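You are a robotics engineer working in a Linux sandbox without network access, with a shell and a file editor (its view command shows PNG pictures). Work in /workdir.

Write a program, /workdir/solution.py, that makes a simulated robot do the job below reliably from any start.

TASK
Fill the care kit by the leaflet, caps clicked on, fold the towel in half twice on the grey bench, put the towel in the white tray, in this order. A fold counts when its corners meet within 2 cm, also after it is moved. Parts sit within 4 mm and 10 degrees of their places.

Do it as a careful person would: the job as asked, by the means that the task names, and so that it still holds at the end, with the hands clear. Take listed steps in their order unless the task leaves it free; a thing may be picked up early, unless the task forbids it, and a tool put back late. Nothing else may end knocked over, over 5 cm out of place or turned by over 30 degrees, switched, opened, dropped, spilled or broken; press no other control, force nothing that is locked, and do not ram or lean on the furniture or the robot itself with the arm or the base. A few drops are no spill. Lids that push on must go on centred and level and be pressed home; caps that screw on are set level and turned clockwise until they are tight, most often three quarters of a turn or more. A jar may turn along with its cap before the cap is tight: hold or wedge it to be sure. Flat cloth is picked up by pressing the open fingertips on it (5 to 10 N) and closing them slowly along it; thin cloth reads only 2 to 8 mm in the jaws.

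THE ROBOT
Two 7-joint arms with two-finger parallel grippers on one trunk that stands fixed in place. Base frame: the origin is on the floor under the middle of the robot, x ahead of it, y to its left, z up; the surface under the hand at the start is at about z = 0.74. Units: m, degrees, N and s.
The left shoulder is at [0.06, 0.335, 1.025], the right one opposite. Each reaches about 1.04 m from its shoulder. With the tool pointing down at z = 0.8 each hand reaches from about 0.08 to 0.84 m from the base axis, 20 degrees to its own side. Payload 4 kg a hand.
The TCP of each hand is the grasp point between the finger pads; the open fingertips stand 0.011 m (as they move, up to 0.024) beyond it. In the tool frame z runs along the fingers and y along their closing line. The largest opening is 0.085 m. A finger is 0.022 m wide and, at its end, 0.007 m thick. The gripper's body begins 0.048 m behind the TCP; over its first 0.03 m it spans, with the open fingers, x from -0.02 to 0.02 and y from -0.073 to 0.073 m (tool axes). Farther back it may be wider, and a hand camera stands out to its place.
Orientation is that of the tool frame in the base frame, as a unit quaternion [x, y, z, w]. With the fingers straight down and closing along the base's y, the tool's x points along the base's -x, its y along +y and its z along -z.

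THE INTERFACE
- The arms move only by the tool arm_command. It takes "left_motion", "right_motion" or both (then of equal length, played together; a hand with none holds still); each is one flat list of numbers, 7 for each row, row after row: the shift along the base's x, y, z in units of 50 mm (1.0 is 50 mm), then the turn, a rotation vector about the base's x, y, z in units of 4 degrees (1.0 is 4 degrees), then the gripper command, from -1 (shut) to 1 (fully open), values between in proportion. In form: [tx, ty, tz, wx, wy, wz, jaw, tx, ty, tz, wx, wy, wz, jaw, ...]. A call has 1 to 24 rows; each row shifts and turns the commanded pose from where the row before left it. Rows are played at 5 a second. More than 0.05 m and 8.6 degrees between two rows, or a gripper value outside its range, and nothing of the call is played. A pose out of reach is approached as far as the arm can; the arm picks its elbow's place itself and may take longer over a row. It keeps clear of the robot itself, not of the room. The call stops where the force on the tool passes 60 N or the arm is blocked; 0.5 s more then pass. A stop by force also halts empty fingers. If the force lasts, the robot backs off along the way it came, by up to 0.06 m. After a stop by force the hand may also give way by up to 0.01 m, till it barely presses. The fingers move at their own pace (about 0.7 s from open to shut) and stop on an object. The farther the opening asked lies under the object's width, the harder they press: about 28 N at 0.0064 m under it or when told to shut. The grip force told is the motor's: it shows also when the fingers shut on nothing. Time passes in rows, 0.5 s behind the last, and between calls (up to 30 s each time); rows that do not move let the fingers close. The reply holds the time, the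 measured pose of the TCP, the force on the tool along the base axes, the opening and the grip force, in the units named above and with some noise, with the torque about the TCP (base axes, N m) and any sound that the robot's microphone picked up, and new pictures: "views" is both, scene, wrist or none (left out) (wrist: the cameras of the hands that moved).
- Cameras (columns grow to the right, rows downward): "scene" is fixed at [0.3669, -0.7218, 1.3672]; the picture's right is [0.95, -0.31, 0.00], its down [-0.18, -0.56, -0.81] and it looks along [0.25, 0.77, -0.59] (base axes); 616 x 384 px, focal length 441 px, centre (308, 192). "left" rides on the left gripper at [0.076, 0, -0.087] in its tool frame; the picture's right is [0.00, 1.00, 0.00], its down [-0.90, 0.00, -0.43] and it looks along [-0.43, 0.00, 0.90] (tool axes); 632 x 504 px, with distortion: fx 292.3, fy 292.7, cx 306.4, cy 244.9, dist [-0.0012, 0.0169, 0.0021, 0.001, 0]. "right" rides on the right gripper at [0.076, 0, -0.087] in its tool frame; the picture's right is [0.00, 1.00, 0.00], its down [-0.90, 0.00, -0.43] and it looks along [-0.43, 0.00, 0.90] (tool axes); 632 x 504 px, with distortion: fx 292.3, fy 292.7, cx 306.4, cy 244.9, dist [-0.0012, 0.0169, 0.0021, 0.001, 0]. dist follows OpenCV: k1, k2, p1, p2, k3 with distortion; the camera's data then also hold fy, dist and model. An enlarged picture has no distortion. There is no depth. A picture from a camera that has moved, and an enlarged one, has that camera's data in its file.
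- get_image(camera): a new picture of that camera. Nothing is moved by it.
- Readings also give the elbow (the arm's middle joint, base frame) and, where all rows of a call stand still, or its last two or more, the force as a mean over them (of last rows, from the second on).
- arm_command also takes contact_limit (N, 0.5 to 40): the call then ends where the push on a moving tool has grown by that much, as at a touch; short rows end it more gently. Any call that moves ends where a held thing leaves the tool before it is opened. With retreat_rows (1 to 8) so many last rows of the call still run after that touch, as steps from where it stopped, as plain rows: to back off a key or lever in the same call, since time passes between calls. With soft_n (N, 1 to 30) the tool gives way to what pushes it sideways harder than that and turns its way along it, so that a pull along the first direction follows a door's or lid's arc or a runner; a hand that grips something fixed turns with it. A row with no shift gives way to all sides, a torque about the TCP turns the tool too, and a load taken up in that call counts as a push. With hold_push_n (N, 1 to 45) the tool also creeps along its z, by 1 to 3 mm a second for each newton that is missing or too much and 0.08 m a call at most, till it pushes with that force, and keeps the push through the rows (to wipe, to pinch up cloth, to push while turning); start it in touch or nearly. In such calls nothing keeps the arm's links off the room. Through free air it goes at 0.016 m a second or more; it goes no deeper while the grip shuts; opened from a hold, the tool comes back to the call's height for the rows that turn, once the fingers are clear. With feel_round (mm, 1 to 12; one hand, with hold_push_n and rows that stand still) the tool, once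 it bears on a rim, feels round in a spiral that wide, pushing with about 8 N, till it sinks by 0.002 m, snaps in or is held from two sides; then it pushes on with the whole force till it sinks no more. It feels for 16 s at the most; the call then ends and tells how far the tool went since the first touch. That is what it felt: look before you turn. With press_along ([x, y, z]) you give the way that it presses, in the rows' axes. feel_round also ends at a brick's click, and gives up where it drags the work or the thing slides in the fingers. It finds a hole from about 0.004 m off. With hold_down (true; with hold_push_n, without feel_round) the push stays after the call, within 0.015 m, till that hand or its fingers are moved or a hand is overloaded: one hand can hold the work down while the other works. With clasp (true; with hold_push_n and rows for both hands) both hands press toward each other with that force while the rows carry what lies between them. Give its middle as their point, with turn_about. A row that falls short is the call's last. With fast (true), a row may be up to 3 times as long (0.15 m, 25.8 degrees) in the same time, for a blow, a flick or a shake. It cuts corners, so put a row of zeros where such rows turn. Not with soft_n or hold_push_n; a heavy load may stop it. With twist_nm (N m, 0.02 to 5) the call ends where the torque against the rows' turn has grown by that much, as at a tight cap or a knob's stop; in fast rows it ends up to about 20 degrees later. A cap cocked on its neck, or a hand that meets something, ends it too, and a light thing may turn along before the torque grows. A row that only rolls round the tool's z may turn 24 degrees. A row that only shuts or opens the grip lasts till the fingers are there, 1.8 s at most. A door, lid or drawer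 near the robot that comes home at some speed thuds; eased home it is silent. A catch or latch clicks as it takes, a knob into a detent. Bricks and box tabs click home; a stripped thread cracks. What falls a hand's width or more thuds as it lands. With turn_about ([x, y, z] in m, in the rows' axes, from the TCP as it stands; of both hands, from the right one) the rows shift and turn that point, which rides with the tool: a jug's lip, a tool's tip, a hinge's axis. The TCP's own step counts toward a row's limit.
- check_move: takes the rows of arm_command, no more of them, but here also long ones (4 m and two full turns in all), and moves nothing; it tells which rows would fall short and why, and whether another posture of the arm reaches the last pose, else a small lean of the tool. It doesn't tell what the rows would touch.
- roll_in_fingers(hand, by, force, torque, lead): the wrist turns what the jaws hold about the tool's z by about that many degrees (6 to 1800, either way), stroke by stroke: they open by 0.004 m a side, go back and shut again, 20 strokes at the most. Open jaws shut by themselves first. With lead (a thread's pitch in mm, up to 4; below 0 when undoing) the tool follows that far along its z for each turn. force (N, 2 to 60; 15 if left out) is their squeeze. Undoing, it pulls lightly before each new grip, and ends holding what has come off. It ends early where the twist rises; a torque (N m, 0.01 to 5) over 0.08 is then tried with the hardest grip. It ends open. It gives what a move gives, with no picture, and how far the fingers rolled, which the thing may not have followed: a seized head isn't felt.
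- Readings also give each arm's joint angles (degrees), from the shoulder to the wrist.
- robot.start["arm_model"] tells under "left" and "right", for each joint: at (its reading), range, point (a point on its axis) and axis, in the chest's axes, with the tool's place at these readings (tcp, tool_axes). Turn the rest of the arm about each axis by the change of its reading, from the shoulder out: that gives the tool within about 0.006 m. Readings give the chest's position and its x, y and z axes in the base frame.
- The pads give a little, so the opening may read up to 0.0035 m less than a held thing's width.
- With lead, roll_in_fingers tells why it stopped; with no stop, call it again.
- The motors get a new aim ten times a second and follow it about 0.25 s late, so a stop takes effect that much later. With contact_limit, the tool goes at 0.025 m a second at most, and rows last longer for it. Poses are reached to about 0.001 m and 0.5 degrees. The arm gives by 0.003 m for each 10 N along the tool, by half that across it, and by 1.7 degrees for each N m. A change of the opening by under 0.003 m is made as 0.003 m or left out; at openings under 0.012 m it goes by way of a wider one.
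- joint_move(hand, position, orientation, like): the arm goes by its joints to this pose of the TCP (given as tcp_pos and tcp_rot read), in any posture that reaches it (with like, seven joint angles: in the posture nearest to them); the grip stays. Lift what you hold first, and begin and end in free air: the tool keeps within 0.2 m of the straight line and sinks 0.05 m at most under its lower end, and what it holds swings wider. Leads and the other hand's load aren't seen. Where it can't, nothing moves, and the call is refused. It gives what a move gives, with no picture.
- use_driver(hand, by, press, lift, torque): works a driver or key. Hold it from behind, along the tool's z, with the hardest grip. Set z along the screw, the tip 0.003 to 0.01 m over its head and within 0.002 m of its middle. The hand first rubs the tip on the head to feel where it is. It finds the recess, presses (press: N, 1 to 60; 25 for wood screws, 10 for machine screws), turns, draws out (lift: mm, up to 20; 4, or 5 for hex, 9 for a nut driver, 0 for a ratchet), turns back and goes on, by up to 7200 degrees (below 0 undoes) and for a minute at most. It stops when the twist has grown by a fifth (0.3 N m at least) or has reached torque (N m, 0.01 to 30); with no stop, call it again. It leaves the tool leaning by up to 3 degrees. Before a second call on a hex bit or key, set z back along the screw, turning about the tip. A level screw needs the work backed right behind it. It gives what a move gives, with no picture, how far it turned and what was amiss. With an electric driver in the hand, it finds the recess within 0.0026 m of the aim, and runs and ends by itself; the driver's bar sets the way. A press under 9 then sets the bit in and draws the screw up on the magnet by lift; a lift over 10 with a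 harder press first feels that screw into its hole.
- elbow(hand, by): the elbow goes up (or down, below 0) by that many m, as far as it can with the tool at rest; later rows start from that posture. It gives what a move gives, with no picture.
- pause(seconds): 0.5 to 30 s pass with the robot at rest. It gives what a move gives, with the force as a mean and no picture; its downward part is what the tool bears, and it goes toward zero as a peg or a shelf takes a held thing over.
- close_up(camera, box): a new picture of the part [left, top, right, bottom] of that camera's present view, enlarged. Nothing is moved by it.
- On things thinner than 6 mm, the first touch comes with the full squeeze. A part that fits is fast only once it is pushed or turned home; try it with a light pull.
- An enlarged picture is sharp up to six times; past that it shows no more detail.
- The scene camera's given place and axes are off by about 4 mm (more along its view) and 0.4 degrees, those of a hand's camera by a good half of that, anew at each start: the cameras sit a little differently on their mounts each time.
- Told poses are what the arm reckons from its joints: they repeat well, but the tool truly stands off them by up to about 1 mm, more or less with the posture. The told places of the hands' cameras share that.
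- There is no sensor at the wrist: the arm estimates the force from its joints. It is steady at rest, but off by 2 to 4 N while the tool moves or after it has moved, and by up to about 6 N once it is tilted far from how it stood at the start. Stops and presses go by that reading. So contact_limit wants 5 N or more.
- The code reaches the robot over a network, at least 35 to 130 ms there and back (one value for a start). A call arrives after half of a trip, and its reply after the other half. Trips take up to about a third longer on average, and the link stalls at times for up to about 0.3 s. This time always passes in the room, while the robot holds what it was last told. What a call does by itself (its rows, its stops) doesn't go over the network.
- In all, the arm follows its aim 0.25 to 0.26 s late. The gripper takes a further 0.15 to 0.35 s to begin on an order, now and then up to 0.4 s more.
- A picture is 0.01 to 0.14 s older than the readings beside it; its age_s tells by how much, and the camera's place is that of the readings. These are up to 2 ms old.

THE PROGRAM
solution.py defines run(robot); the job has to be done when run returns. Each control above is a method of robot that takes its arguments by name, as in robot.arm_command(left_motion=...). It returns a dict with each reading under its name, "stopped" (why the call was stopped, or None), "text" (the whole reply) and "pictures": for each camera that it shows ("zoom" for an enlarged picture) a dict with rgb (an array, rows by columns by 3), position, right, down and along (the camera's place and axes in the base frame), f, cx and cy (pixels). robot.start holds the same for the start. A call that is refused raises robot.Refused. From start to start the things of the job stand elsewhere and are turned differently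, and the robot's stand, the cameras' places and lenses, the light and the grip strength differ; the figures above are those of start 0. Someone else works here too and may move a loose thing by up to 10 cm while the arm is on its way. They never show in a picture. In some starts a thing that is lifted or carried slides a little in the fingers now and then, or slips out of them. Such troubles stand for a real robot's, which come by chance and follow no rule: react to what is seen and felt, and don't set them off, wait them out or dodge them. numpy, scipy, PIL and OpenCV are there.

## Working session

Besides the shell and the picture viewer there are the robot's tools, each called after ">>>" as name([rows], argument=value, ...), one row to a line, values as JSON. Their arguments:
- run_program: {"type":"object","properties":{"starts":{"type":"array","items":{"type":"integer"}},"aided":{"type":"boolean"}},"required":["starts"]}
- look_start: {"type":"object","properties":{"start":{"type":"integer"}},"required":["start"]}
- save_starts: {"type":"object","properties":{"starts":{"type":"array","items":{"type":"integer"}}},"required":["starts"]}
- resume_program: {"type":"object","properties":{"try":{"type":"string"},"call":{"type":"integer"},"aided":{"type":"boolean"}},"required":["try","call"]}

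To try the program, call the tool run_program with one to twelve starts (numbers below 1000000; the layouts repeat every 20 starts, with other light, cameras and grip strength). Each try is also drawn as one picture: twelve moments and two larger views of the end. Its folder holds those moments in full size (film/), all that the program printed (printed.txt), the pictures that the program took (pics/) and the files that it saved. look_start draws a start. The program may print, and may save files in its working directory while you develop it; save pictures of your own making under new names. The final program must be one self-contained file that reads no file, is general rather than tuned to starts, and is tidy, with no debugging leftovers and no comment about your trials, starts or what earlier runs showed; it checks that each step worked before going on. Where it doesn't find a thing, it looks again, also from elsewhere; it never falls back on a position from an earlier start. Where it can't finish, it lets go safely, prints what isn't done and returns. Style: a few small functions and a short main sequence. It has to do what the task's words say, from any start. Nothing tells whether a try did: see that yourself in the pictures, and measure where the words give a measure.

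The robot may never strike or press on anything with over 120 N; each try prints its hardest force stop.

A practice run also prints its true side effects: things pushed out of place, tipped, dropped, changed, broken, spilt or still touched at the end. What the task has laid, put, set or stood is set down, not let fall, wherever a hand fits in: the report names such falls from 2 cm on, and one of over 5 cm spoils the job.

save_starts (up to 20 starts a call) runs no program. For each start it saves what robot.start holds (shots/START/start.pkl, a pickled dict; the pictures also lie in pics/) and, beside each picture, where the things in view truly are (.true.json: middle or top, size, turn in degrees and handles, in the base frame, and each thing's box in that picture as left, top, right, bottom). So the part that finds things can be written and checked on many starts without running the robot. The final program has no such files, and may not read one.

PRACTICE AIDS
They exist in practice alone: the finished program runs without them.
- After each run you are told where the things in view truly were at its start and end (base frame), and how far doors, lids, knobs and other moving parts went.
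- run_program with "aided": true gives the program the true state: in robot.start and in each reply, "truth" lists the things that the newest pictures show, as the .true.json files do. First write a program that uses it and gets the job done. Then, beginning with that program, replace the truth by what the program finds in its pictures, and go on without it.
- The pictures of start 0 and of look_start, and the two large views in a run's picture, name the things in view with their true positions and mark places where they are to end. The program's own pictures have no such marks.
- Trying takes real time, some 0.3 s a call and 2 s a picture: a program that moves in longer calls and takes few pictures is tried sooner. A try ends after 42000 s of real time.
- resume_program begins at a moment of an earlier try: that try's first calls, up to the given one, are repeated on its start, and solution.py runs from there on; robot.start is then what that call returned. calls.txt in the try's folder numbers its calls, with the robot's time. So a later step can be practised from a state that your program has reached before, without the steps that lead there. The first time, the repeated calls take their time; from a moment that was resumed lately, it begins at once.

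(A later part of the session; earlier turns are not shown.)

```bash
cd /workdir; cat src/d_fold.py
```

```text
class Pinches:
    """Both hands upright on a line of the towel. The line's angle is the bearing from the right hand to the left."""
    length = TOWEL_SIDE - BITE

    def __init__(self, centre, angle, span, end_centre):
        self.span, self.turn, self.room = span, {}, 0.155
        for hand in HANDS:
            ends = [(a, easy_yaw(hand, self.point(hand, c, a))) for c, a in ((centre, angle), (end_centre, 90))]
            twist = {turn: max(abs(a + turn - easy) for a, easy in ends) for turn in range(-360, 541, 180)}
            outward = [turn for turn in twist if (turn % 360 == 180) == (hand == "left") and twist[turn] < 140]
            turn = min(outward or twist, key=twist.get)
            self.turn[hand] = min([turn + skew for skew in (0, 15, -15, 30, -30, 45, -45)], key=lambda t: max(
                18, np.linalg.norm(self.leant(hand, self.point(hand, centre, angle), 0.0, angle + t, np.zeros(2), BITE)[4:6])))
            self.room = self.room if outward else 0.22

    def point(self, hand, centre, angle):
        return centre + SIDE[hand] * self.span / 2 * heading(angle)

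    @staticmethod
    def leant(hand, xy, up, yaw, lean, opening):
        """The pose, leant further as the arm's reach needs; open fingertips stay level."""
        away = unit(xy - SHOULDER[hand][:2])
        p = within_reach(hand, touch_pose(xy, up, yaw, lean, opening), heading(yaw) * np.sign(heading(yaw) @ away) if opening else away)
        return touch_pose(xy, up, yaw, p[4:6], opening)

    def poses(self, centre, angle, up, opening=0.0, tilt=(0.0, 0.0)):
        """The hands lean apart as they need room."""
        apart = np.clip((self.room - self.span) * 160, 0, 18)
        return {h: self.leant(h, self.point(h, centre, angle), up, angle + turn,
                              tilt - SIDE[h] * apart * heading(angle + turn) * np.sign(heading(turn)[0]), opening)
                for h, turn in self.turn.items()}

    def hanging(self, x, y, up):
        return self.poses(np.array([x, y - 0.4 * max(0.26 - self.span, 0.0)]), 90, up, tilt=X * np.clip((x - 0.26) * 200, -20, 0))


def reachable_face_pose(hand, xy, up, angle, tilt, roll, back=0.0):
    """A shut hand's face pose, leant backward or forward as far as the arm needs."""
    options = [face_pose(hand, xy, up, angle, 0.0, tilt, roll, back + more) for more in sorted(range(-20, 40), key=abs)]
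    return next((p for p in options if ARM_FOLDED + 0.01 < stretch(hand, p) < ARM_REACH), options[0])


class Faces:
    """Both hands on the corners of an edge, which they hold from the sides by its faces.
    For each hand, off tells how much farther ahead and inward than usual it has got hold."""
    length = TOWEL_SIDE - AHEAD
    span = TOWEL_SIDE - 2 * DEPTH - 0.012

    def __init__(self, off):
        self.off = off

    def poses(self, centre, angle, up, turned):
        """The hands roll, so that the towel leaves them ahead (turned 0) or downward (turned 1)."""
        poses = {}
        for hand in HANDS:
            xy = centre + SIDE[hand] * (self.span / 2 - self.off[hand][1]) * heading(angle)
            p = reachable_face_pose(hand, xy, up, angle - 90, TILT + 10 * turned, 80 * turned, 8 * turned)
            poses[hand] = changed(p, rotation(p).apply([self.off[hand][0], 0.0, 0.0]))
        return poses

    def hanging(self, x, y, up):
        return self.poses(np.array([x, y]), 90, up, 1.0)


def laying_way(centre, angle):
    """Poses of the right hand, which holds the folded towel by its corners, from over a place till it lies there."""
    diagonal = heading(angle + 45)
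    end = Corner("right", centre - 0.107 * diagonal, angle).point(DEPTH, DEPTH)
    way = [reachable_face_pose("right", end + 0.18 * along * diagonal, 0.017 + 0.168 * rise, angle + 45 * turned, 38 + 7 * turned, 90 * turned)
           for along, rise, turned in ((1.0, 1.65, 1.0), (1.0, 1.0, 1.0), (0.7, 0.8, 0.85), (0.4, 0.58, 0.55), (0.15, 0.3, 0.2), (0.0, 0.0, 0.0))]
    return [{"right": p} for p in way]


class Towel:
    def __init__(self, arms):
        self.arms = arms
        self.front = self.left = self.spot = None

    def note(self, tag):
        pass

    def cheat(self, what, value):
        return value

    # ------------------------------------------------------------ looking

    def view(self, target, distance, yaw, lean=9.0, off_axis=16.5, outward=None, **others):
        """The left hand's picture of a place on the bench."""
        p = within_reach("left", view_pose("left", at_height(target, BENCH_Z), distance, yaw, lean, off_axis), outward)
        self.arms.move({"left": p, **others}, step=0.05, rest=1, views="wrist")
        return self.arms.seen("left")

    def survey_bench(self):
        """Measure the bench's front and left edges, and the left camera's mounting."""
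        for target, yaw in (((0.42, 0.28), 270), ((0.35, 0.25), 180), ((0.45, 0.5), 270), ((0.45, 0.1), 270)):
            pictures = [self.view(target, 0.52, yaw)]
            guess = find_bench(pictures[0])
            if guess is None:
                continue
            pictures += [self.view(guess[:2] + place, 0.26, yaw, 0, 20, X)
                         for place, yaw in (((0.14, -0.05), 270), ((0.07, -0.1), 180), ((0.14, -0.06), 90))]
            corner, mount, share = fit_edges(bench_edges, [dict(p, rgb=p["rgb"][..., 2:].repeat(3, axis=2)) for p in pictures],
                                             guess, np.zeros(6), 0.012)
            print("bench", corner.round(4).tolist(), (mount * 1000).round(1), round(share, 2))
            if share > 0.6:
                self.arms.mount["left"] = mount
                self.front, self.left = from_frame(corner, [0.0, -0.15])[0], from_frame(corner, [0.12, 0.0])[1]
                self.spot = np.array([np.clip(0.36, self.front + 0.035, self.front + 0.085) + TOWEL_SIDE / 2, self.left - 0.17])
                return
        raise Failed("the bench's edges were not found")

    def look(self, centre, room=0.0):
        """Outline and area of the towel, seen from above."""
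        yaw = min((180, 270), key=lambda y: abs(y - self.arms.pose["left"][3]))
        picture = self.view(centre, 0.45, yaw, right=pose([0.48, min(centre[1] - 0.38, -0.25) - room, BENCH_Z + 0.28], 205))
        self.arms.untwist("right")
        plan = Plan(centre, 0.35, 0.001, BENCH_Z + 0.004)
        return outline(plan, plan.draw(picture, towel_mask(picture)))

    def tip_near(self, picture, place, inward, reach):
        """The outermost tip near a place, or None."""
        plan = Plan(place, 0.16, 0.001, BENCH_Z + 0.003)
        points = outline(plan, plan.draw(picture, towel_mask(picture)))[0]
        found = [t for t in tips(points) if t.inward @ inward > 0.7 and np.linalg.norm(t.place - place) < reach]
        print("   corner", [((t.place * 1000).round().tolist(), round(t.angle), round(float(t.quality), 2)) for t in found])
        return min(found, key=lambda t: t.place @ inward, default=None)

    def find(self, corner, reach):
        """The corner as it is seen from straight above."""
        picture = self.view(corner.point(0.02, 0.02), 0.24, 270, 0, 20, X)
        tip = self.tip_near(picture, corner.place, heading(corner.angle - SIDE[corner.hand] * 45), reach)
        self.note("find")
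        if tip is None:
            raise Spoilt("a corner is not where it should be")
        return Corner(corner.hand, tip.place, wrap(bearing(tip.inward) + SIDE[corner.hand] * 45))

    # ------------------------------------------------------------ handling cloth

    def sweep(self, poses, opening, sides):
        """Work the fingers slowly to an opening while one fingertip of each hand keeps its place."""
        paths = {}
        for h, p in poses.items():
            steps = int(abs(opening - p[6]) / 0.007) + 1
            gaps = p[6] + np.clip(np.arange(-1, steps + 2) / steps, 0, 1) * (opening - p[6])
            sway = 0.0006 * rotation(p).apply([1.0, 0.0, 0.0])
            paths[h] = [changed(opened(p, gaps[k], sides[h]), sway * (k % 2), opening=gaps[k + 1]) for k in range(steps + 2)]
        if self.arms.play(paths):
            self.arms.move({h: path[-1] for h, path in paths.items()}, rest=2)

    def press(self, poses, force):
        """Set the fingertips down. Returns the poses in which they press with that force."""
        arms = self.arms
        arms.move({h: changed(p, 0.025 * UP) for h, p in poses.items()}, step=0.025, rest=2)
        free = {h: arms.force(h)[2] for h in poses}
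        poses = {h: changed(p, -(0.001 + 0.0003 * force) * UP) for h, p in poses.items()}
        arms.move({h: changed(p, 0.012 * UP) for h, p in poses.items()}, poses, step=0.02, rest=2)
        return {h: changed(p, np.clip((arms.force(h)[2] - free[h] - force) * 0.0003, -0.003, 0.006) * UP) for h, p in poses.items()}

    def glide(self, *goals, speed=0.02, rest=0, **options):
        """Move through the goals with a gentle start and stop, so that the towel does not swing."""
        hands = list(goals[0])
        nodes = np.array([[self.arms.pose[h] for h in hands]] + [[goal[h] for h in hands] for goal in goals])
        spans = np.abs(np.diff(nodes, axis=0))
        cost = np.maximum(np.linalg.norm(spans[..., :3], axis=-1) / speed,
                          (spans[..., 3] + np.linalg.norm(spans[..., 4:6], axis=-1)) / 8).max(axis=1)
        run = np.r_[0, np.cumsum(cost + 1e-6)]
        pace = np.r_[np.convolve(np.ones(int(np.ceil(run[-1]))), np.ones(4) / 4), np.zeros(rest)]
        reached = np.cumsum(pace) / pace.sum() * run[-1]
        return self.arms.play({h: [np.array([np.interp(r, run, column) for column in nodes[:, k].T]) for r in reached]
                               for k, h in enumerate(hands)}, **options)

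    def gripping(self, hand):
        return self.arms.pose[hand][6] == 0.0 and self.arms.width(hand) > 0.0005

    def carry(self, *goals, **options):
        """Glide with the towel in every hand that moves."""
        why = self.glide(*goals, **options)
        if why or not all(map(self.gripping, goals[0])):
            raise Spoilt(why or "the towel is not in the fingers")

    def let_go(self, hands, opening):
        """Open the fingers, draw them back and go up."""
        arms = self.arms
        arms.move({h: changed(arms.pose[h], opening=opening) for h in hands}, rest=1)
        back = {h: changed(arms.pose[h], -0.04 * rotation(arms.pose[h]).apply(UP)) for h in hands}
        arms.move(back, {h: within_reach(h, changed(p, 0.05 * UP)) for h, p in back.items()}, step=0.025)

    def withdraw(self, uppers, rise=0.003):
        """Lift the upper fingers, which are on these sides, and draw the lower ones out from under the towel."""
        arms = self.arms
        self.sweep({h: arms.pose[h] for h in uppers}, 0.018, {h: -side for h, side in uppers.items()})
        back = {h: changed(arms.pose[h], at_height(-0.035 * unit(arms.pose[h][4:6]), rise)) for h in uppers}
        arms.move(back, step=0.012)
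        arms.move({h: changed(p, 0.08 * UP) for h, p in back.items()}, rest=1, views="wrist")
        self.note("off")

    def put_down(self):
        """Lay whatever the hands still hold down in the middle of the free part of the bench, and go up."""
        arms = self.arms
        shut = [h for h in HANDS if arms.pose[h][6] == 0.0]
        held = [h for h in shut if self.gripping(h)]
        if held:
            ends = np.mean([fingertip(arms.pose[h]) for h in held], axis=0)
            shift = at_height(self.spot - ends[:2], 0.0)
            self.glide(*[{h: within_reach(h, changed(arms.pose[h], step)) for h in shut} for step in (
                0.04 * UP, shift - 0.06 * np.r_[X, 0.0] + 0.04 * UP, shift + np.r_[0.06 * X, BENCH_Z + 0.05 - ends[2]])], speed=0.03)
        if shut:
            self.let_go(shut, 0.05)

    def slide(self, corner, x, layers, **followers):
        """Push the towel along with the left hand's open fingertips, till the corner sticks out over the left edge."""
        arms = self.arms
        goal, yaw = Corner("left", np.array([x, self.left + OVERHANG]), 0.0), 270 if corner.angle < 45 else 90
        start, end = [within_reach("left", touch_pose(c.point(0.06, 0.048), layers * PLY, yaw + c.angle, (0.0, 0.0), OPEN), heading(c.angle))
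                      for c in (corner, goal)]
        arms.go("left", changed(start, 0.1 * UP), step=0.05)
        arms.untwist("left")
        pressed = self.press({"left": start}, 6.0)["left"]
        self.glide({"left": pressed, **{h: arms.pose[h] for h in followers}},
                   {"left": changed(end, pressed[:3] - start[:3]), **followers}, speed=0.015)
        arms.go("left", changed(end, 0.02 * UP), changed(end, 0.08 * UP), step=0.03)
        self.note("slid")
        return goal

    def take_left(self, x):
        """The left hand, held nearly flat, gets a finger under what sticks out over the left edge, and shuts on it."""
        arms = self.arms

        def under(out, up, tilt=FLAT):
            return face_pose("left", np.array([x, self.left + out]), up, 0.0, 0.055, tilt)

        arms.go("left", under(0.05, 0.09, 40), under(0.06, 0.03), under(0.045, -0.022), step=0.04)
        arms.go("left", under(0.005, -0.022), under(0.005, 0.009), under(OVERHANG - DEPTH - 0.002, 0.01), step=0.012, rest=1, views="wrist")
        self.note("under")
        self.sweep({"left": arms.pose["left"]}, 0.0, {"left": -1.0})
        arms.go("left", changed(arms.pose["left"], 0.006 * UP), rest=1, views="wrist")
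        self.note("gripped")
        if not self.gripping("left"):
            raise Spoilt("the left hand missed the towel")

    def take_right(self, corner, flap=0.07, lean=35.0, droop=65.0, up=0.075):
        """The left hand pinches the right side edge up, and the right hand shuts on the corner that then hangs free."""
        arms = self.arms
        yaw, inset = 270 + corner.angle, 0.028
        pinch = touch_pose(corner.point(flap + BITE / 2, inset), PLY, yaw, (0.0, 0.0), BITE)
        lifted = touch_pose(corner.point(flap - 0.005, inset), up, yaw, -lean * heading(corner.angle + 90), 0.0)
        grip = face_pose("right", corner.place, 0.0, corner.angle, 0.0, 55, -droop)
        grip = changed(grip, fingertip(lifted) + rotation(grip).apply([AHEAD - flap, 0.0, DEPTH - inset]) - fingertip(grip))
        arms.move({"left": changed(pinch, 0.08 * UP), "right": changed(grip, rotation(grip).apply(-0.11 * UP) + 0.04 * UP, opening=0.055)}, step=0.05)
        arms.untwist("right")
        self.sweep(self.press({"left": pinch}, PRESS), 0.0, {"left": -1.0})
        self.carry({"left": lifted})
        arms.move({"left": lifted, "right": changed(grip, rotation(grip).apply(-0.05 * UP), opening=0.055)}, step=0.025, rest=1, views="wrist")
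        self.note("flank")
        grip = self.cheat("flank", grip)
        arms.go("right", changed(grip, opening=0.055), step=0.015, rest=1, views="wrist")
        self.note("round")
        arms.go("right", grip, rest=1)
        self.note("rightgrip")
        self.let_go(["left"], 0.04)
        self.carry({"right": face_pose("right", corner.point(AHEAD - 0.01, DEPTH + 0.01), 0.022, corner.angle)})

    # ------------------------------------------------------------ spreading

    def raised(self, hold, centre, angle):
        """The way up from two pinches to where the towel hangs free."""
        top = np.array([self.front + 0.08, self.spot[1]])
        return [hold.poses(centre + share * (top - centre), angle + share * (90 - angle), up)
                for share, up in ((0.3, 0.16), (0.65, 0.26))] + [hold.hanging(*top, hold.length + 0.047)]

    def approach(self, hold, centre, angle):
        """The way to just above two pinches."""
        poses = hold.poses(centre, angle, 0.1, BITE)
        return {h: within_reach(h, changed(p, at_height(0.03 * SIDE[h] * heading(angle), 0.08))) for h, p in poses.items()}, poses

    def choose_grip(self, options, skip):
        """The best pair of tips that the hands can take and lay out, after skipping so many."""
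        usable = []
        for worth, grip in options[:12]:
            centre, angle, span, _ = grip.line()
            hold = Pinches(centre, angle, span, self.spot)
            ok = self.arms.reaches(*self.approach(hold, centre, angle), hold.poses(centre, angle, 0.0, BITE), *self.raised(hold, centre, angle))
            print("option", round(worth, 2), (centre * 1000).round().tolist(), round(angle), round(span, 3), hold.turn, ok)
            usable += [(grip, hold)] * ok
            if len(usable) > skip:
                break
        if not usable:
            raise Failed("the towel shows no edge that the hands can take")
        return usable[-1]

    def comb(self, hold):
        """Pull the hanging towel taut between the hands, and draw it onto the bench over the front edge."""
        arms, y, top = self.arms, self.spot[1], hold.length + 0.047
        self.note("lifted")
        before = hold.span - np.linalg.norm(fingertip(arms.pose["left"]) - fingertip(arms.pose["right"]))
        hold.span += 0.12
        arms.move(hold.hanging(self.front + 0.08, y, top), step=0.005, contact_limit=5)
        hold.span = before + np.linalg.norm(fingertip(arms.pose["left"]) - fingertip(arms.pose["right"])) - 0.005
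        print("span", round(hold.span, 3))
        self.carry(hold.hanging(self.front + 0.06, y, top))
        self.carry(*[hold.hanging(self.front + x, y, up) for x, up in ((-0.035, top - 0.02), (-0.035, top - 0.11), (0.12, 0.09))],
                   hold.hanging(self.spot[0] - TOWEL_SIDE / 2 + hold.length - 0.015, y, 0.055), rest=1)
        self.note("drawn")

    def lay_out(self, grip, hold):
        """Pinch the towel up by two tips, comb it and let go. The inner fingers keep their place as they shut."""
        arms = self.arms
        above, near = self.approach(hold, *grip.line()[:2])
        arms.move(above, step=0.05)
        for hand in HANDS:
            arms.untwist(hand)
        arms.move(near, step=0.05, rest=2, views="wrist")
        grip.ends = {h: t.quality > 0.1 and self.tip_near(arms.seen(h), t.place, t.inward, 0.015) or t for h, t in grip.ends.items()}
        centre, angle, hold.span, inward = grip.line()
        poses = self.press(hold.poses(centre, angle, PLY / 2, BITE, inward * np.degrees(PLY / BITE)), PRESS)
        self.sweep(poses, 0.0, {h: np.sign(rotation(p).apply([0.0, 1.0, 0.0])[:2] @ inward) for h, p in poses.items()})
        self.note("shut")
        hold.span -= 0.008
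        self.carry(hold.poses(centre + inward * BITE / 2, angle, 0.04), speed=0.02)
        self.carry(*self.raised(hold, centre, angle), speed=0.04)
        self.comb(hold)
        self.glide(hold.hanging(arms.pose["left"][0] + 0.02, self.spot[1], 0.005), rest=1)
        self.let_go(HANDS, 0.06)

    def spread(self, centre):
        """Lay the towel out till its near edge is clean. Returns that edge's corners."""
        best, stalled, combed = 0.0, 0, False
        for _ in range(3):
            points, area = self.look(centre)
            self.note(f"look area {area:.4f}")
            centre, best, stalled = self.spot, max(best, area), 0 if area > best + 0.003 or area > 0.078 else stalled + 1
            found = [t for t in tips(points) if t.place[0] > self.front + 0.003 and t.place[1] < self.left - 0.003]
            print([((t.place * 1000).round().tolist(), round(t.angle), round(float(t.quality), 2)) for t in found if t.angle < 125])
            options = ranked(points, found, combed)
            for worth, grip in options:
                if worth > 3 and grip.way > 0 and abs(grip.line()[1] - 90) < 30:
                    return [Corner(h, t.place, bearing(t.inward) + SIDE[h] * 45) for h, t in grip.ends.items()]
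            try:
                self.lay_out(*self.choose_grip(options, stalled // 2 % 2))
                combed = True
            except Spoilt as trouble:
                print("SPOILT", trouble)
                self.put_down()
                combed = False
        raise Failed("the towel could not be spread out")

    # ------------------------------------------------------------ folding

    def take_edge(self, left, right, **variant):
        """Take the near corners by their faces, and lift the towel."""
        arms = self.arms
        x = max(left.place[0], 0.31, self.front + 0.05)
        goal = self.slide(left, x, 1)
        self.take_right(self.find(Corner("right", goal.place + right.place - left.place, right.angle), 0.09), **variant)
        left = self.find(goal, 0.07)
        off = self.cheat("right off", np.zeros(2))
        x = max(left.place[0], 0.31, self.front + 0.04)
        self.slide(left, x, 1, right=face_pose("right", np.array([x + AHEAD, self.left + OVERHANG - TOWEL_SIDE + 0.045]), 0.022, 0.0))
        self.take_left(x + AHEAD)
        hold = Faces({"left": self.cheat("left off", np.zeros(2)), "right": off})
        ends = [fingertip(arms.pose[h])[:2] for h in HANDS]
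        centre, angle, top = np.mean(ends, axis=0), bearing(ends[0] - ends[1]), np.array([self.front + 0.08, self.spot[1]])
        self.carry(hold.poses(centre, angle, 0.04, 0.0), rest=1, views="wrist")
        self.note("held")
        self.carry(*[hold.poses(centre + share * (top - centre), angle + share * (90 - angle), up, turned)
                     for share, up, turned in ((0.3, 0.16, 0.8), (1.0, hold.length + 0.047, 1.0))], speed=0.04)
        return hold

    def first_fold(self, hold, height=0.85):
        """Lay the far edge, which the hands hold, onto the near one."""
        arms = self.arms
        near = {h: fingertip(arms.pose[h])[:2] + (0.035 - hold.length) * X + SIDE[h] * 0.01 * Y for h in HANDS}
        radius, hold.span = TOWEL_SIDE / 2 - AHEAD, TOWEL_SIDE - 2 * DEPTH - 0.005

        def arc(turn):
            line = near["left"] - near["right"]
            ahead = AHEAD + radius * (1 + heading(turn)[0])
            return hold.poses((near["left"] + near["right"]) / 2 - ahead * across(unit(line)), bearing(line),
                              0.011 + height * radius * heading(turn)[1], np.interp(turn, [75, 170], [1.0, 0.0]))

        for turns, reach in (((45, 60, 75, 90), 0.05), ((105, 120, 135), 0.03), ((150, 165), 0.02)):
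            self.carry(*map(arc, turns), rest=1, views="wrist")
            self.note("arc")
            seen = {h: self.tip_near(arms.seen(h), near[h], unit(X - SIDE[h] * Y), reach) for h in HANDS}
            near = self.cheat("near", {h: seen[h].place if seen[h] else near[h] for h in HANDS})
        self.carry(arc(180), speed=0.01, rest=1, views="wrist")
        self.note("landed")
        self.withdraw(SIDE)

    def second_fold(self, ahead=0.04):
        """Push the left end over the bench's edge, grip it there and lay it onto the right end. Returns the corners' place."""
        arms = self.arms
        corners = quad(self.look(self.spot - 0.075 * X, 0.3)[0])
        self.note("FOLD1")
        print("quad", (corners * 1000).round().tolist())
        angle = bearing(corners[0] - corners[1]) - 90
        left = self.find(Corner("left", corners[0], angle), 0.03)
        left = self.slide(Corner("left", left.place, angle), left.place[0], 2)
        self.take_left(left.place[0] + ahead)
        start, near = fingertip(arms.pose["left"])[:2], left.place - (TOWEL_SIDE - 0.008) * Y

        def arc(turn):
            angle = bearing(left.place - near) - 90
            goal = Corner("right", near, angle).point(ahead, DEPTH + 0.002)
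            return {"left": face_pose("left", start + (goal - start) * (1 - heading(turn)[0]) / 2, 0.014 + 0.105 * heading(turn)[1],
                                      angle * turn / 180, 0.0, np.clip(90 - turn, -40, FLAT))}

        for turns, reach in ((range(15, 106, 15), 0.06), ((120, 135, 150), 0.03)):
            self.carry(*map(arc, turns), rest=1, views="wrist")
            self.note("arc2")
            seen = self.tip_near(arms.seen("left"), near, unit(X + Y), reach)
            near = self.cheat("stack", seen.place if seen else near)
        self.carry(arc(165), arc(180), speed=0.012, rest=1, views="wrist")
        self.note("over")
        self.withdraw({"left": -1.0})
        return near

    def pick_folded(self, near):
        """Turn the folded towel's corners out over the left edge, lift it by them and pass it to the right hand."""
        arms, ahead = self.arms, 0.046
        corners = self.find(Corner("right", near, 0.0), 0.03)
        self.note("FOLD2")
        self.take_left(self.slide(Corner("left", corners.place, corners.angle + 90), max(corners.place[0], self.front + 0.05), 4).place[0] + ahead)
        start, top = fingertip(arms.pose["left"])[:2], np.array([max(0.4, self.front + 0.12), self.left - 0.22])
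        self.carry(*[{"left": face_pose("left", start + share * (top - start), up, 0.0, 0.0, tilt, roll)}
                     for share, up, tilt, roll in ((0.1, 0.08, 55, 20), (0.35, 0.19, 45, 70), (1.0, 0.29, 45, 90))], speed=0.03)
        grip = face_pose("right", top, 0.29, 0.0, 0.0, 45, 90)
        grip = changed(grip, rotation(grip).apply([0.002, 0.0, DEPTH + 0.002 - ahead]))
        arms.go("right", changed(grip, rotation(grip).apply(-0.07 * UP), opening=0.06), step=0.05, rest=1, views="wrist")
        self.note("offered")
        arms.untwist("right")
        arms.go("right", changed(grip, opening=0.06), step=0.02, rest=1)
        arms.go("right", grip, rest=1, views="wrist")
        self.note("both")
        if not self.gripping("right"):
            raise Spoilt("the right hand missed the towel")
        self.let_go(["left"], 0.03)
        arms.go("left", changed(arms.pose["left"], 0.08 * np.r_[Y, 0.0]))
        self.note("passed")

    def lay_in(self, tray):
        """Lay the towel that hangs in the right hand into the tray's empty part, the hand clear of the foam's side."""
        arms, centre = self.arms, from_frame(tray, POCKET)
        easy = easy_yaw("right", centre)
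        ways = [laying_way(centre, easy - 157 + wrap(tray[2] + side - easy + 157)) for side in (0, 90, -90)]

        def strain(way):
            poses = [goal["right"] for goal in way]
            return max(abs(stretch("right", p) - 0.48) for p in poses) + max(abs(p[3] - easy) for p in poses) / 1500

        print("ways", [round(strain(way), 2) for way in ways])
        way = next((way for way in sorted(ways, key=strain) if arms.reaches(*way)), None)
        if way is None:
            raise Spoilt("the tray is out of reach")
        self.carry(way[0], speed=0.03, rest=2)
        self.note("overtray")
        self.carry(*way[1:], speed=0.018, rest=1)
        self.note("laid")
        self.withdraw({"right": -1.0}, 0.016)
```

```bash
cd /workdir; cat src/b_kit.py
```

```text
# ---------------------------------------------------------------- the kit

FLOOR_Z = BENCH_Z + 0.004
RIM_Z = BENCH_Z + 0.022
TRAY_HALF = np.array([0.100, 0.155])
FOAM_EDGE = 0.0422
INSIDE = TRAY_HALF - 0.0025
HOLE_Z = FLOOR_Z + 0.002
POCKET = np.array([0.0, (FOAM_EDGE - INSIDE[1]) / 2])
CLEAR_Z = FLOOR_Z + 0.108
HOVER_Z = CLEAR_Z + 0.025
JAW_PLAY = 0.014
HUES = {"red": 2, "orange": 28, "yellow": 50, "green": 124, "blue": -141, "purple": -87}


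class Part:
    """A round part. Its shape is a list of rings (height, radius, colour up to the next ring), in mm.
    It goes into the foam hole at hole, in the tray's frame, or onto the part named by onto."""

    def __init__(self, name, shape, grip, hole=None, onto=None, seat=0.0):
        self.name, self.onto = name, onto
        self.rings = np.array([ring[:2] for ring in shape]) / 1000
        self.colours = [ring[2] for ring in shape]
        self.mark = next(colour for colour in self.colours if colour in HUES)
        self.height = self.rings[-1, 0]
        self.grip, self.seat = grip / 1000, seat / 1000
        self.width = 2 * self.radius(self.grip)
        self.hole = None if hole is None else np.array(hole) / 1000

    def radius(self, above):
        """The largest radius from a height upward."""
        z, r = self.rings.T
        return max(np.interp(above, z, r), r[z >= above].max(initial=0.0)) if above < self.height else 0.0


def cap_shape(radius, height, colour):
    return [(0, radius, colour), (height - 1.3, radius, colour), (height, radius - 1.3, colour)]


PARTS = [
    Part("mist bottle", [(0, 15, "white"), (20, 15, "blue"), (46, 15, "white"), (50, 15, "white"), (55, 9.3, "white"),
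                         (63, 9, "white"), (64, 6, "white"), (74, 5.6, "white")], 27, hole=(-64, 124.2)),
    Part("blower", [(0, 17.5, "black"), (20, 17.5, "black"), (30, 20.7, "black"), (40, 21, "black"), (50, 18.5, "black"),
                    (58, 12.5, "black"), (63, 6, "red"), (92, 2, "red")], 30, hole=(0, 123.7)),
    Part("dropper", [(0, 11.5, "white"), (20, 11.5, "green"), (38, 11.5, "white"), (40, 11.5, "white"), (44, 6.5, "white"),
                     (50, 6.3, "white"), (53, 3.2, "white"), (60, 1.7, "white")], 22, hole=(64, 123.8)),
    Part("swab tube", [(0, 13, "yellow"), (24, 13, "yellow"), (52, 13, "white"), (62, 13, "white")], 32, hole=(64, 70.3)),
    Part("brush", [(0, 10, "purple"), (34, 10, "purple"), (36, 7.7, "white"), (42.5, 7.5, "white"), (43, 5.7, "black"),
                   (51, 6.4, "black"), (58, 4.2, "black")], 21, hole=(0, 68.3)),
    Part("grease pot", [(0, 16, "white"), (16, 16, "orange"), (25, 16, "white"), (27, 16, "white"), (28, 13.5, "white"),
                        (34, 13.3, "white")], 19, hole=(-64, 70.4)),
    Part("purple cap", cap_shape(10, 26, "purple"), 8, onto="brush", seat=36),
    Part("orange lid", cap_shape(16.5, 11, "orange"), 2.5, onto="grease pot", seat=28),
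    Part("green cap", cap_shape(9, 20, "green"), 5, onto="dropper", seat=44),
    Part("blue cap", cap_shape(12, 24, "blue"), 7, onto="mist bottle", seat=54),
]
PART = {part.name: part for part in PARTS}


def foam_template(yaw, cell):
    """The foam with its holes and a margin round it, as a plan."""
    middle = (FOAM_EDGE + INSIDE[1]) / 2
    xy = to_frame(np.array([0.0, 0.0, yaw]), Plan((0, 0), 0.13, cell, 0.0).points)
    beyond = (np.abs(xy) - [INSIDE[0], INSIDE[1] - middle]).max(axis=-1)
    image = np.where(beyond < 0, 1.0, -1.0) * (beyond < 0.018)
    for part in PARTS:
        if part.hole is not None:
            image[np.linalg.norm(xy - part.hole + [0.0, middle], axis=-1) < part.rings[0, 1]] = 0.0
    return image.astype(np.float32), middle


def tray_edges(tray, camera):
    """The steps from dark to light at the rim and the foam."""
    xs, ys = np.linspace(-0.085, 0.085, 30), np.linspace(-0.14, 0.14, 50)
    foam_z = FLOOR_Z if to_frame(tray, camera)[1] < FOAM_EDGE else RIM_Z
    return ([(side * INSIDE[0], y, RIM_Z, side, 0) for side in (-1, 1) for y in ys]
            + [(x, side * INSIDE[1], RIM_Z, 0, side) for side in (-1, 1) for x in xs]
            + [(x, FOAM_EDGE, foam_z, 0, -1) for x in xs])


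def find_tray(picture):
    """The tray's (x, y, yaw) from its foam and rim, or None."""
    plan = Plan((0.55, -0.2), 0.7, 0.004, RIM_Z)
    rgb = balanced(picture, blur=1.5)
    foam = (np.abs(np.log(rgb[..., 2] / rgb[..., 0]) - 0.17) < 0.13) & (np.abs(rgb[..., 1] - 0.48) < 0.27)
    foam = plan.draw(picture, foam.astype(np.float32) - 0.4) * in_view(picture, project(picture, plan.points))
    guesses = []
    for yaw in range(0, 180, 4):
        template, middle = foam_template(yaw, plan.cell)
        fit = cv2.matchTemplate(foam, template / np.abs(template).sum(), cv2.TM_CCORR)
        index = np.array(np.unravel_index(fit.argmax(), fit.shape)) + len(template) // 2
        guesses += [(fit.max(), (*plan.place(index) - middle * heading(y + 90), y)) for y in (yaw, yaw + 180)]
    fits = [fit_edges(tray_edges, [picture], np.array(tray), np.zeros(6), 0.012) for _, tray in sorted(guesses)[-4:]]
    tray, _, share = max(fits, key=lambda fit: fit[2])
    return tray if share > 0.6 else None


def colour_maps(picture):
    """For each colour's name, how much each pixel looks like it, from 0 to 1."""
    rgb = np.log(balanced(picture, blur=0.6))
    warm, lime = rgb[..., 0] - rgb[..., 1:].mean(axis=-1), 0.866 * (rgb[..., 1] - rgb[..., 2])
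    hue = np.degrees(np.arctan2(lime, warm))
    vivid = np.clip((np.hypot(warm, lime) - 0.15) / 0.1, 0, 1)
    dark = np.clip((-0.75 - rgb.max(axis=-1)) / 0.3, 0, 1)
    maps = {name: vivid * np.exp(-(wrap(hue - own) / 18) ** 4) for name, own in HUES.items()}
    return dict(maps, black=dark, white=(1 - vivid) * (1 - dark))


def likeness(part, picture, feet):
    """For each foot place, how well the part's colours fit there (up to 1), and whether it is in view."""
    if "maps" not in picture:
        picture["maps"] = colour_maps(picture)
    maps = picture["maps"]
    sight = picture["position"] - feet - part.height / 2 * UP
    sight /= np.linalg.norm(sight, axis=1, keepdims=True)
    facing = np.arctan2(sight[:, 1], sight[:, 0])[:, None]

    def seen(colour, z, r, angles):
        turn = facing + np.radians(angles)
        points = feet[:, None] + np.stack([r * np.cos(turn), r * np.sin(turn), np.full(turn.shape, z)], axis=-1)
        return sample(maps[colour], project(picture, points)).mean(axis=1)

    sums = {colour: np.zeros((2, len(feet))) for colour in part.colours}
    rings = np.vstack([part.rings, [part.height, 0.0]])
    for colour, low, high in zip(part.colours, rings, rings[1:]):
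        area = np.maximum((high - low)[0] * np.linalg.norm(sight[:, :2], axis=1) - (high - low)[1] * sight[:, 2], 0.0)
        for share in (0.25, 0.75):
            sums[colour] += [area * seen(colour, *(low + share * (high - low)), [-50, -20, 20, 50]), area]
    score = np.prod([(0.1 + 0.9 * total / (area + 1e-5)) ** (0.5 if colour == "white" else 1)
                     for colour, (total, area) in sums.items()], axis=0)
    z = part.rings[part.colours.index(part.mark), 0]
    around = seen(part.mark, z, part.radius(z) + 0.005, [-90, -45, 0, 45, 90]) * 0.7
    around += seen(part.mark, part.height, part.radius(z) + 0.005, [-135, 135, 180]) * 0.3
    return score * (1 - around), in_view(picture, project(picture, feet + part.height / 2 * UP))


def edge_field(image, soft):
    """Edges as vectors of doubled direction, so that their polarity does not count."""
    image = cv2.GaussianBlur(image.astype(np.float32), (0, 0), 1.5)
    gy, gx = np.gradient(image, axis=(0, 1))
    field = np.stack([(gx * gx - gy * gy).sum(axis=-1), (2 * gx * gy).sum(axis=-1)], axis=-1)
    size = np.sqrt(np.linalg.norm(field, axis=-1, keepdims=True))
    return field / (size * (size + soft) + 1e-9)


def fit_part(part, picture, foot, axes=((1, 0, 0), (0, 1, 0)), reach=0.006):
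    """The foot's place, shifted along two axes till the part's outline lies on the picture's edges,
    and how strong those edges are (up to 1)."""
    turn = np.radians(np.arange(0, 360, 7.5))
    hidden = RIM_Z - HOLE_Z if foot[2] == HOLE_Z else 0.0
    rings = np.array([at_height(r * np.stack([np.cos(turn), np.sin(turn)], axis=1), max(z, hidden)) for z, r in part.rings])
    middle = part.height * 0.6 * UP
    pixel = np.linalg.norm(foot + middle - picture["position"]) / picture["f"] / 3
    for margin in (int(reach / pixel), 5):
        circles = project(picture, foot + rings)
        corner = np.floor(circles.min(axis=(0, 1))) - 4
        size = np.minimum(3 * (np.ceil(circles.max(axis=(0, 1))) + 4 - corner), 900).astype(int)
        drawing = np.zeros((size[1], size[0], 8), np.float32)
        for k, colour in enumerate(part.colours):
            hull = cv2.convexHull(np.round(((circles[k:k + 2].reshape(-1, 2) - corner) * 3 - 0.5) * 16).astype(np.int32))
            drawing[cv2.fillConvexPoly(np.zeros(size[::-1], np.uint8), hull, 1, shift=4) > 0] = np.eye(8)[part.colours.index(colour)]
        template = edge_field(drawing, 1.0)
        grid = (np.moveaxis(np.indices(size + 2 * margin), 0, -1).transpose(1, 0, 2) - margin + 0.5) / 3 + corner
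        fit = cv2.matchTemplate(edge_field(sample(np.sqrt(picture["rgb"].astype(np.float32)), grid), 0.25), template, cv2.TM_CCORR)
        peak = np.array(np.unravel_index(fit.argmax(), fit.shape))
        near = np.linalg.norm(np.moveaxis(np.indices(fit.shape), 0, -1) - peak, axis=-1) < 4
        shift = (np.array(ndimage.center_of_mass(near * np.maximum(fit - 0.85 * fit.max(), 1e-9)))[::-1] - margin) / 3
        slopes = (project(picture, foot + middle + 0.001 * np.array(axes)) - project(picture, foot + middle)) / 0.001
        foot = foot + np.linalg.solve(slopes.T, shift) @ np.array(axes)
    return foot, fit.max() / np.linalg.norm(template, axis=-1).sum()


def find_part(part, pictures, tray, others):
    """Where the part stands in or round the tray, clear of the other parts' feet, or None."""
    feet = Plan(tray[:2], 0.29, 0.003, BENCH_Z).points.reshape(-1, 3)
    within = to_frame(tray, feet)
    feet[:, 2] = np.select([(np.abs(within) > TRAY_HALF).any(axis=1), within[:, 1] < FOAM_EDGE], [BENCH_Z, FLOOR_Z], RIM_Z)
    if part.hole is not None:
        feet[np.linalg.norm(within - part.hole, axis=1) < 0.004, 2] = HOLE_Z
    for foot in others:
        feet = feet[np.linalg.norm(feet[:, :2] - foot[:2], axis=1) > part.width / 2 + 0.008]
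    scores, seen = np.transpose([np.hstack([likeness(part, picture, some) for some in np.array_split(feet, 3)])
                                 for picture in pictures], (1, 0, 2))
    score = (scores * seen).sum(axis=0) / np.maximum(seen.sum(axis=0), (len(pictures) + 1) / 2)
    found = []
    for _ in range(3):
        k = score.argmax()
        fits = [fit_part(part, picture, feet[k]) for picture, visible in zip(pictures, seen[:, k]) if visible]
        if fits:
            foot, edges = max(fits, key=lambda fit: fit[1])
            found.append((score[k] * edges ** 2, foot))
        score[np.linalg.norm(feet - feet[k], axis=1) < 0.015] = 0.0
    worth, foot = max(found, key=lambda f: f[0], default=(0.0, None))
    print("  found", part.name, [round(float(f[0]), 3) for f in found])
    return foot if worth > 0.03 else None


def see_part(part, picture, foot, **options):
    """The foot's exact place if the part stands about there, else None."""
    foot, edges = fit_part(part, picture, foot, **options)
    like, visible = likeness(part, picture, foot[None])
    print("  see", part.name, round(float(edges), 2), round(float(like[0]), 2))
    return foot if edges > 0.25 and like[0] > 0.15 else None


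def grip_pose(part, foot, yaw, tilt):
    """The pose that grips a standing part, with the hand tilted toward its camera by tilt degrees."""
    p = pose(foot, yaw, tilt * heading(yaw), part.width + JAW_PLAY)
    low_corner = 0.011 * abs(np.sin(np.radians(tilt)))
    return changed(p, (part.grip + low_corner) * UP - finger_length(part.width) * rotation(p).apply(UP))


def hand_gaps(xy, grip, opening, posts):
    """For each box of a hand turned as in grip: how far above the fingertips it begins, and its level
    distance to each post (x, y, top, radius) when the fingertips stand at xy."""
    half, axes = opening / 2, np.array([-heading(grip[3]), heading(grip[3] + 90)])
    slope = np.sin(np.radians(-grip[4:6] @ axes[0]))
    d = (posts[:, :2] - xy[..., None, :2]) @ axes.T
    for rise, out, *size in ((0.0, 0.0, 0.011, half + 0.008), (0.022, 0.0, 0.014, half + 0.018), (0.036, 0.0, 0.02, half + 0.031),
                             (0.06, 0.0, 0.02, 0.068), (0.078, 0.0, 0.05, 0.068), (0.078, 0.06, 0.05, 0.068)):
        beyond = np.abs(d - [out + (rise + 0.01) * slope, 0.0]) - size
        yield rise - out * slope - (size[0] - 0.011) * abs(slope), np.linalg.norm(np.maximum(beyond, 0.0), axis=-1) - posts[:, 3]


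def low_route(part, hand, grip, source, target, posts):
    """Places for a held part's foot that lead from over source, where the hand's pose is grip,
    to over target as low as the posts allow."""
    plan = Plan((source + target) / 2, np.linalg.norm(source - target) / 2 + 0.03, 0.005, source[2])
    reach = np.linalg.norm(plan.points[..., None, :2] - posts[:, :2], axis=-1) - posts[:, 3] - part.radius(0.0)
    needed = np.max([np.where(gap < 0.009, posts[:, 2] - rise - part.grip, RIM_Z).max(axis=-1, initial=RIM_Z)
                     for rise, gap in [(-part.grip, reach), *hand_gaps(plan.points, grip, part.width, posts)]], axis=0) + 0.006
    length = stretch(hand, grip, at_height(plan.points, needed) - source)
    awkward = (length < ARM_FOLDED) | (length > ARM_REACH)
    corners = plan.points[::2, ::2].reshape(-1, 3)[:, :2]
    heights, costs = [], 0.0
    for end in (source, target):
        cells = tuple(np.moveaxis(np.round(plan.index(np.linspace(end[:2], corners, 50))).astype(int), -1, 0))
        heights.append(needed[cells].max(axis=0))
        costs += (np.linalg.norm(corners - end[:2], axis=1) + 0.02) * (heights[-1] - FLOOR_Z) + awkward[cells].sum(axis=0)
    k = np.argmin(costs)
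    return [at_height(xy, z[k]) for xy, z in zip((source, corners[k], corners[k], target), np.repeat(heights, 2, axis=0))]


class Kit:
    """Fills the kit with the right hand."""

    def __init__(self, arms):
        self.arms, self.hand = arms, "right"
        self.tray = None
        self.loose = {}
        self.placed = {}
        self.grip, self.offset = None, np.zeros(3)

    def go(self, *poses, **options):
        return self.arms.go(self.hand, *[within_reach(self.hand, p) for p in poses], **options)

    def look(self, *poses, **options):
        """Move, and return the hand's picture from there."""
        self.go(*poses, rest=1, views="wrist", **options)
        return self.arms.seen(self.hand)

    def rise(self, z):
        here = self.arms.pose[self.hand]
        if here[2] < z - 0.01:
            self.go(changed(here, z=min(here[2] + 0.04, z)), changed(here, z=z), step=0.03)

    def views_round(self, tray, distance):
        """Pictures of a place from three sides, then of both ends of the tray from low down."""
        hand, opening = self.hand, self.arms.pose[self.hand][6]
        yaws = easy_yaw(hand, tray) + np.array([-95, 0, 95])
        if self.arms.pose[hand][3] > yaws[1]:
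            yaws = yaws[::-1]
        poses = [view_pose(hand, at_height(from_frame(tray, [0.0, y]), RIM_Z), distance, yaw, lean, 16, opening)
                 for yaw, y, lean in zip(yaws, (0.0, -0.04, 0.0), (-10, -4, -10))]
        poses += [pose(at_height(from_frame(tray, [0.0, y]), HOVER_Z + distance - 0.3), yaw, opening=opening)
                  for yaw, y in ((yaws[2], -0.1), (yaws[2], 0.1), (yaws[1], 0.1))]
        self.rise(CLEAR_Z + 0.1)
        for p in poses:
            self.look(p, step=0.05)
            yield self.arms.reply["pictures"][hand]

    def survey_tray(self):
        """Find the tray, and measure it and the camera's mounting in pictures from all round it."""
        pictures = list(self.arms.reply.get("pictures", {}).values())[::-1]
        searches = [np.array([x, y, 0.0]) for x, y in ((0.5, -0.3), (0.45, 0.0), (0.45, -0.55))]
        for _ in range(6):
            found = next((tray for tray in map(find_tray, pictures) if tray is not None), None)
            guess = self.tray if found is None else found
            if guess is None and not searches:
                break
            pictures = list(self.views_round(searches.pop(0), 0.42) if guess is None else self.views_round(guess, 0.32))
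            self.tray = None
            if guess is not None:
                tray, mount, share = fit_edges(tray_edges, pictures, guess, self.arms.mount[self.hand], 0.012)
                print("survey", tray.round(4).tolist(), (mount * 1000).round(1), round(share, 2))
                if share > 0.7:
                    self.tray, self.arms.mount[self.hand] = tray, mount
                    return [remounted(picture, mount) for picture in pictures[:3]]
        raise Failed("the tray was not found")

    def survey(self):
        """Find the tray and every part that is not yet in its place."""
        pictures = self.survey_tray()
        self.loose = {}
        for part in sorted(PARTS, key=lambda p: (p.name != "orange lid", p.onto is not None)):
            if part.name not in self.placed:
                foot = find_part(part, pictures, self.tray, self.feet().values())
                if foot is not None:
                    self.loose[part.name] = foot

    def feet(self):
        return dict(self.loose, **{name: at_height(from_frame(self.tray, p), p[2]) for name, p in self.placed.items()})

    def place_of(self, part):
        if part.onto:
            return self.feet()[part.onto] + part.seat * UP
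        return at_height(from_frame(self.tray, part.hole), HOLE_Z)

    def follow_tray(self, picture):
        """Measure the tray anew. False if it is no longer where it was."""
        tray, _, share = fit_edges(tray_edges, [picture], self.tray, np.zeros(6), 0.005)
        print("  tray", ((tray - self.tray) * [1000, 1000, 1]).round(1), round(share, 2))
        if share > 0.5:
            self.tray = tray
        return share > 0.5

    def posts(self, *without):
        """The parts as upright posts: x, y, top and radius."""
        return np.array([(*foot[:2], foot[2] + z, PART[name].radius(z - 0.005))
                         for name, foot in self.feet().items() if name not in without
                         for z in np.arange(PART[name].height, 0.0, -0.005)]).reshape(-1, 4)

    def choose_grip(self, part, source, target):
        """The yaw and tilt that reach both places and keep the hand clearest of the walls and the other parts."""
        wall = [(x, y) for x in np.linspace(-1, 1, 41) for y in (-1, 1, FOAM_EDGE / INSIDE[1])]
        wall += [(x, y) for x in (-1, 1) for y in np.linspace(-1, 1, 61)]
        posts = np.vstack([self.posts(part.name, part.onto), [(*xy, RIM_Z - 0.003, 0.0) for xy in from_frame(self.tray, wall * INSIDE)]])
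        way = np.linspace(0.0, target - source, 6)
        way = np.vstack([way, way + 0.08 * UP])
        choices = []
        for yaw in easy_yaw(self.hand, source) + np.arange(-120, 121, 4.0):
            for tilt in sorted(range(-21, 22, 3), key=abs):
                grip = grip_pose(part, source, yaw, tilt)
                length = stretch(self.hand, grip, way)
                strain = max(ARM_FOLDED + 0.006 - length.min(), length.max() + 0.004 - ARM_REACH, 0.0)
                if strain == 0.0:
                    break
            gap = min(gap[posts[:, 2] > foot[2] + part.grip + rise - 0.003].min(initial=0.012)
                      for foot in (source, target) for rise, gap in hand_gaps(foot, grip, grip[6], posts))
            choices.append((gap - 10 * strain - 3e-4 * abs(tilt) - 1e-5 * abs(yaw - self.arms.pose[self.hand][3]), yaw, tilt))
        print("  grip", np.round(max(choices), 4).tolist())
        return max(choices)[1:]

    def holds(self, part):
        return abs(self.arms.width(self.hand) - part.width) < 0.004

    def holding(self, foot):
        """The pose that has the held part's foot at a place."""
        return np.r_[foot - rotation(self.grip).apply(self.offset), self.grip[3:]]

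    def pick(self, part):
        """Look at the part from above and again between the fingers, then grip it. Returns its place."""
        foot = self.loose[part.name]
        turn = self.choose_grip(part, foot, self.place_of(part))
        self.rise(HOVER_Z)
        foot = see_part(part, self.look(changed(grip_pose(part, foot, *turn), z=HOVER_Z), step=0.05), foot)
        if foot is None:
            return None
        grip = grip_pose(part, foot, *turn)
        self.go(changed(grip, 0.05 * UP), step=0.03)
        picture = self.look(grip, step=0.01, contact_limit=10)
        foot = None if self.arms.reply["stopped"] else see_part(part, picture, foot, reach=0.004)
        if foot is None:
            return None
        self.grip = changed(grip, opening=part.width - 0.007)
        self.go(self.grip)
        self.offset = rotation(grip).inv().apply(foot - self.arms.position(self.hand)) * [1, 0, 1]
        return foot if self.holds(part) else None

    def carry(self, part, source, target):
        """Take the held part from over one place to over another. Returns the picture from there."""
        route = low_route(part, self.hand, self.holding(source), source, target, self.posts(part.name))
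        print("  route", [round(float(p[2] - FLOOR_Z), 3) for p in route[1:3]])
        return self.look(*map(self.holding, route), step=0.02)

    def aim(self, part, picture):
        """Where the held part's foot has to go, by the picture from just over its place; None if
        the part is askew in the fingers or the place is not there."""
        turn = rotation(self.arms.pose[self.hand])
        held = self.arms.position(self.hand) + turn.apply(self.offset)
        seen = see_part(part, picture, held, axes=(turn.apply([0, 1, 0]), UP), reach=0.01)
        if seen is None or not self.follow_tray(picture):
            return None
        target = self.place_of(part)
        if part.onto:
            base = see_part(PART[part.onto], picture, self.feet()[part.onto], reach=0.003)
            target = target if base is None else base + part.seat * UP
        print("  aim", (turn.inv().apply([seen - held, target - self.place_of(part)]) * 1000).round(1).tolist())
        self.note(part, target - seen)
        return target - (seen - held) * [1, 1, seen[2] < held[2] - 0.003]

    def note(self, part, shift):
        pass

    def lower(self, goal, force, step=0.004):
        """Go down to a touch. Returns how far above the goal that was."""
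        self.go(changed(goal, -0.006 * UP), step=step, contact_limit=force)
        return self.arms.position(self.hand)[2] - goal[2]

    def snapped(self):
        return "snap" in self.arms.reply["text"]

    def put(self, part, target):
        """Lower the held part into its hole or onto its neck. Returns whether it went home."""
        goal = self.holding(target)
        self.go(changed(goal, z=self.arms.pose[self.hand][2]))
        above = self.lower(goal, 7)
        print("  above", round(above, 4))
        if above > 0.006:
            self.go(self.arms.pose[self.hand], rest=2, hold_push_n=8, feel_round=4, press_along=[0.0, 0.0, -1.0])
            self.arms.sync(self.hand)
            print("  felt")
        if part.onto and not self.snapped():
            self.lower(changed(self.arms.pose[self.hand], z=goal[2] - 0.008), 15, 0.002)
        return self.snapped() or not part.onto

    def release(self, part):
        """Let go and go up. Returns the picture from there."""
        self.go(changed(self.arms.pose[self.hand], opening=part.width + JAW_PLAY))
        here = self.arms.pose[self.hand]
        return self.look(changed(here, 0.04 * UP), changed(here, z=HOVER_Z), step=0.03)

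    def press(self, part):
        """Press a cap home with the shut fingertips. Returns whether it clicked."""
        top = within_reach(self.hand, pose(self.place_of(part) + (part.height + finger_length(0.0)) * UP, self.grip[3], opening=0.0))
        top[:2] -= finger_length(0.0) * rotation(top).apply(UP)[:2]
        self.go(changed(top, z=HOVER_Z), rest=1)
        self.go(changed(top, 0.015 * UP), step=0.02)
        for force in (30, 40):
            self.lower(changed(top, -0.025 * UP), force, 0.003)
            if self.snapped():
                break
        clicked = self.snapped()
        self.rise(HOVER_Z)
        return clicked

    def fit(self, part):
        """One try at bringing a part to its place, checked by eye."""
        source = self.pick(part)
        if source is None:
            self.release(part)
            return False
        picture = self.carry(part, source, self.place_of(part))
        target = self.aim(part, picture) if self.holds(part) else None
        if target is None:
            if self.holds(part):
                self.carry(part, self.place_of(part), source)
                self.lower(self.holding(source), 7)
            self.release(part)
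            return False
        del self.loose[part.name]
        home = self.put(part, target)
        picture = self.release(part)
        self.follow_tray(picture)
        foot = see_part(part, picture, self.place_of(part))
        if foot is None or np.linalg.norm(foot - self.place_of(part)) > 0.004 or not (home or self.press(part)):
            return False
        self.placed[part.name] = np.r_[to_frame(self.tray, foot), foot[2]]
        return True

    def fill(self):
        self.survey()
        for part in PARTS:
            for _ in range(4):
                print(part.name)
                if part.name in self.loose and self.fit(part):
                    break
                self.survey()
            else:
                raise Failed(f"the {part.name} is not in its place")
```

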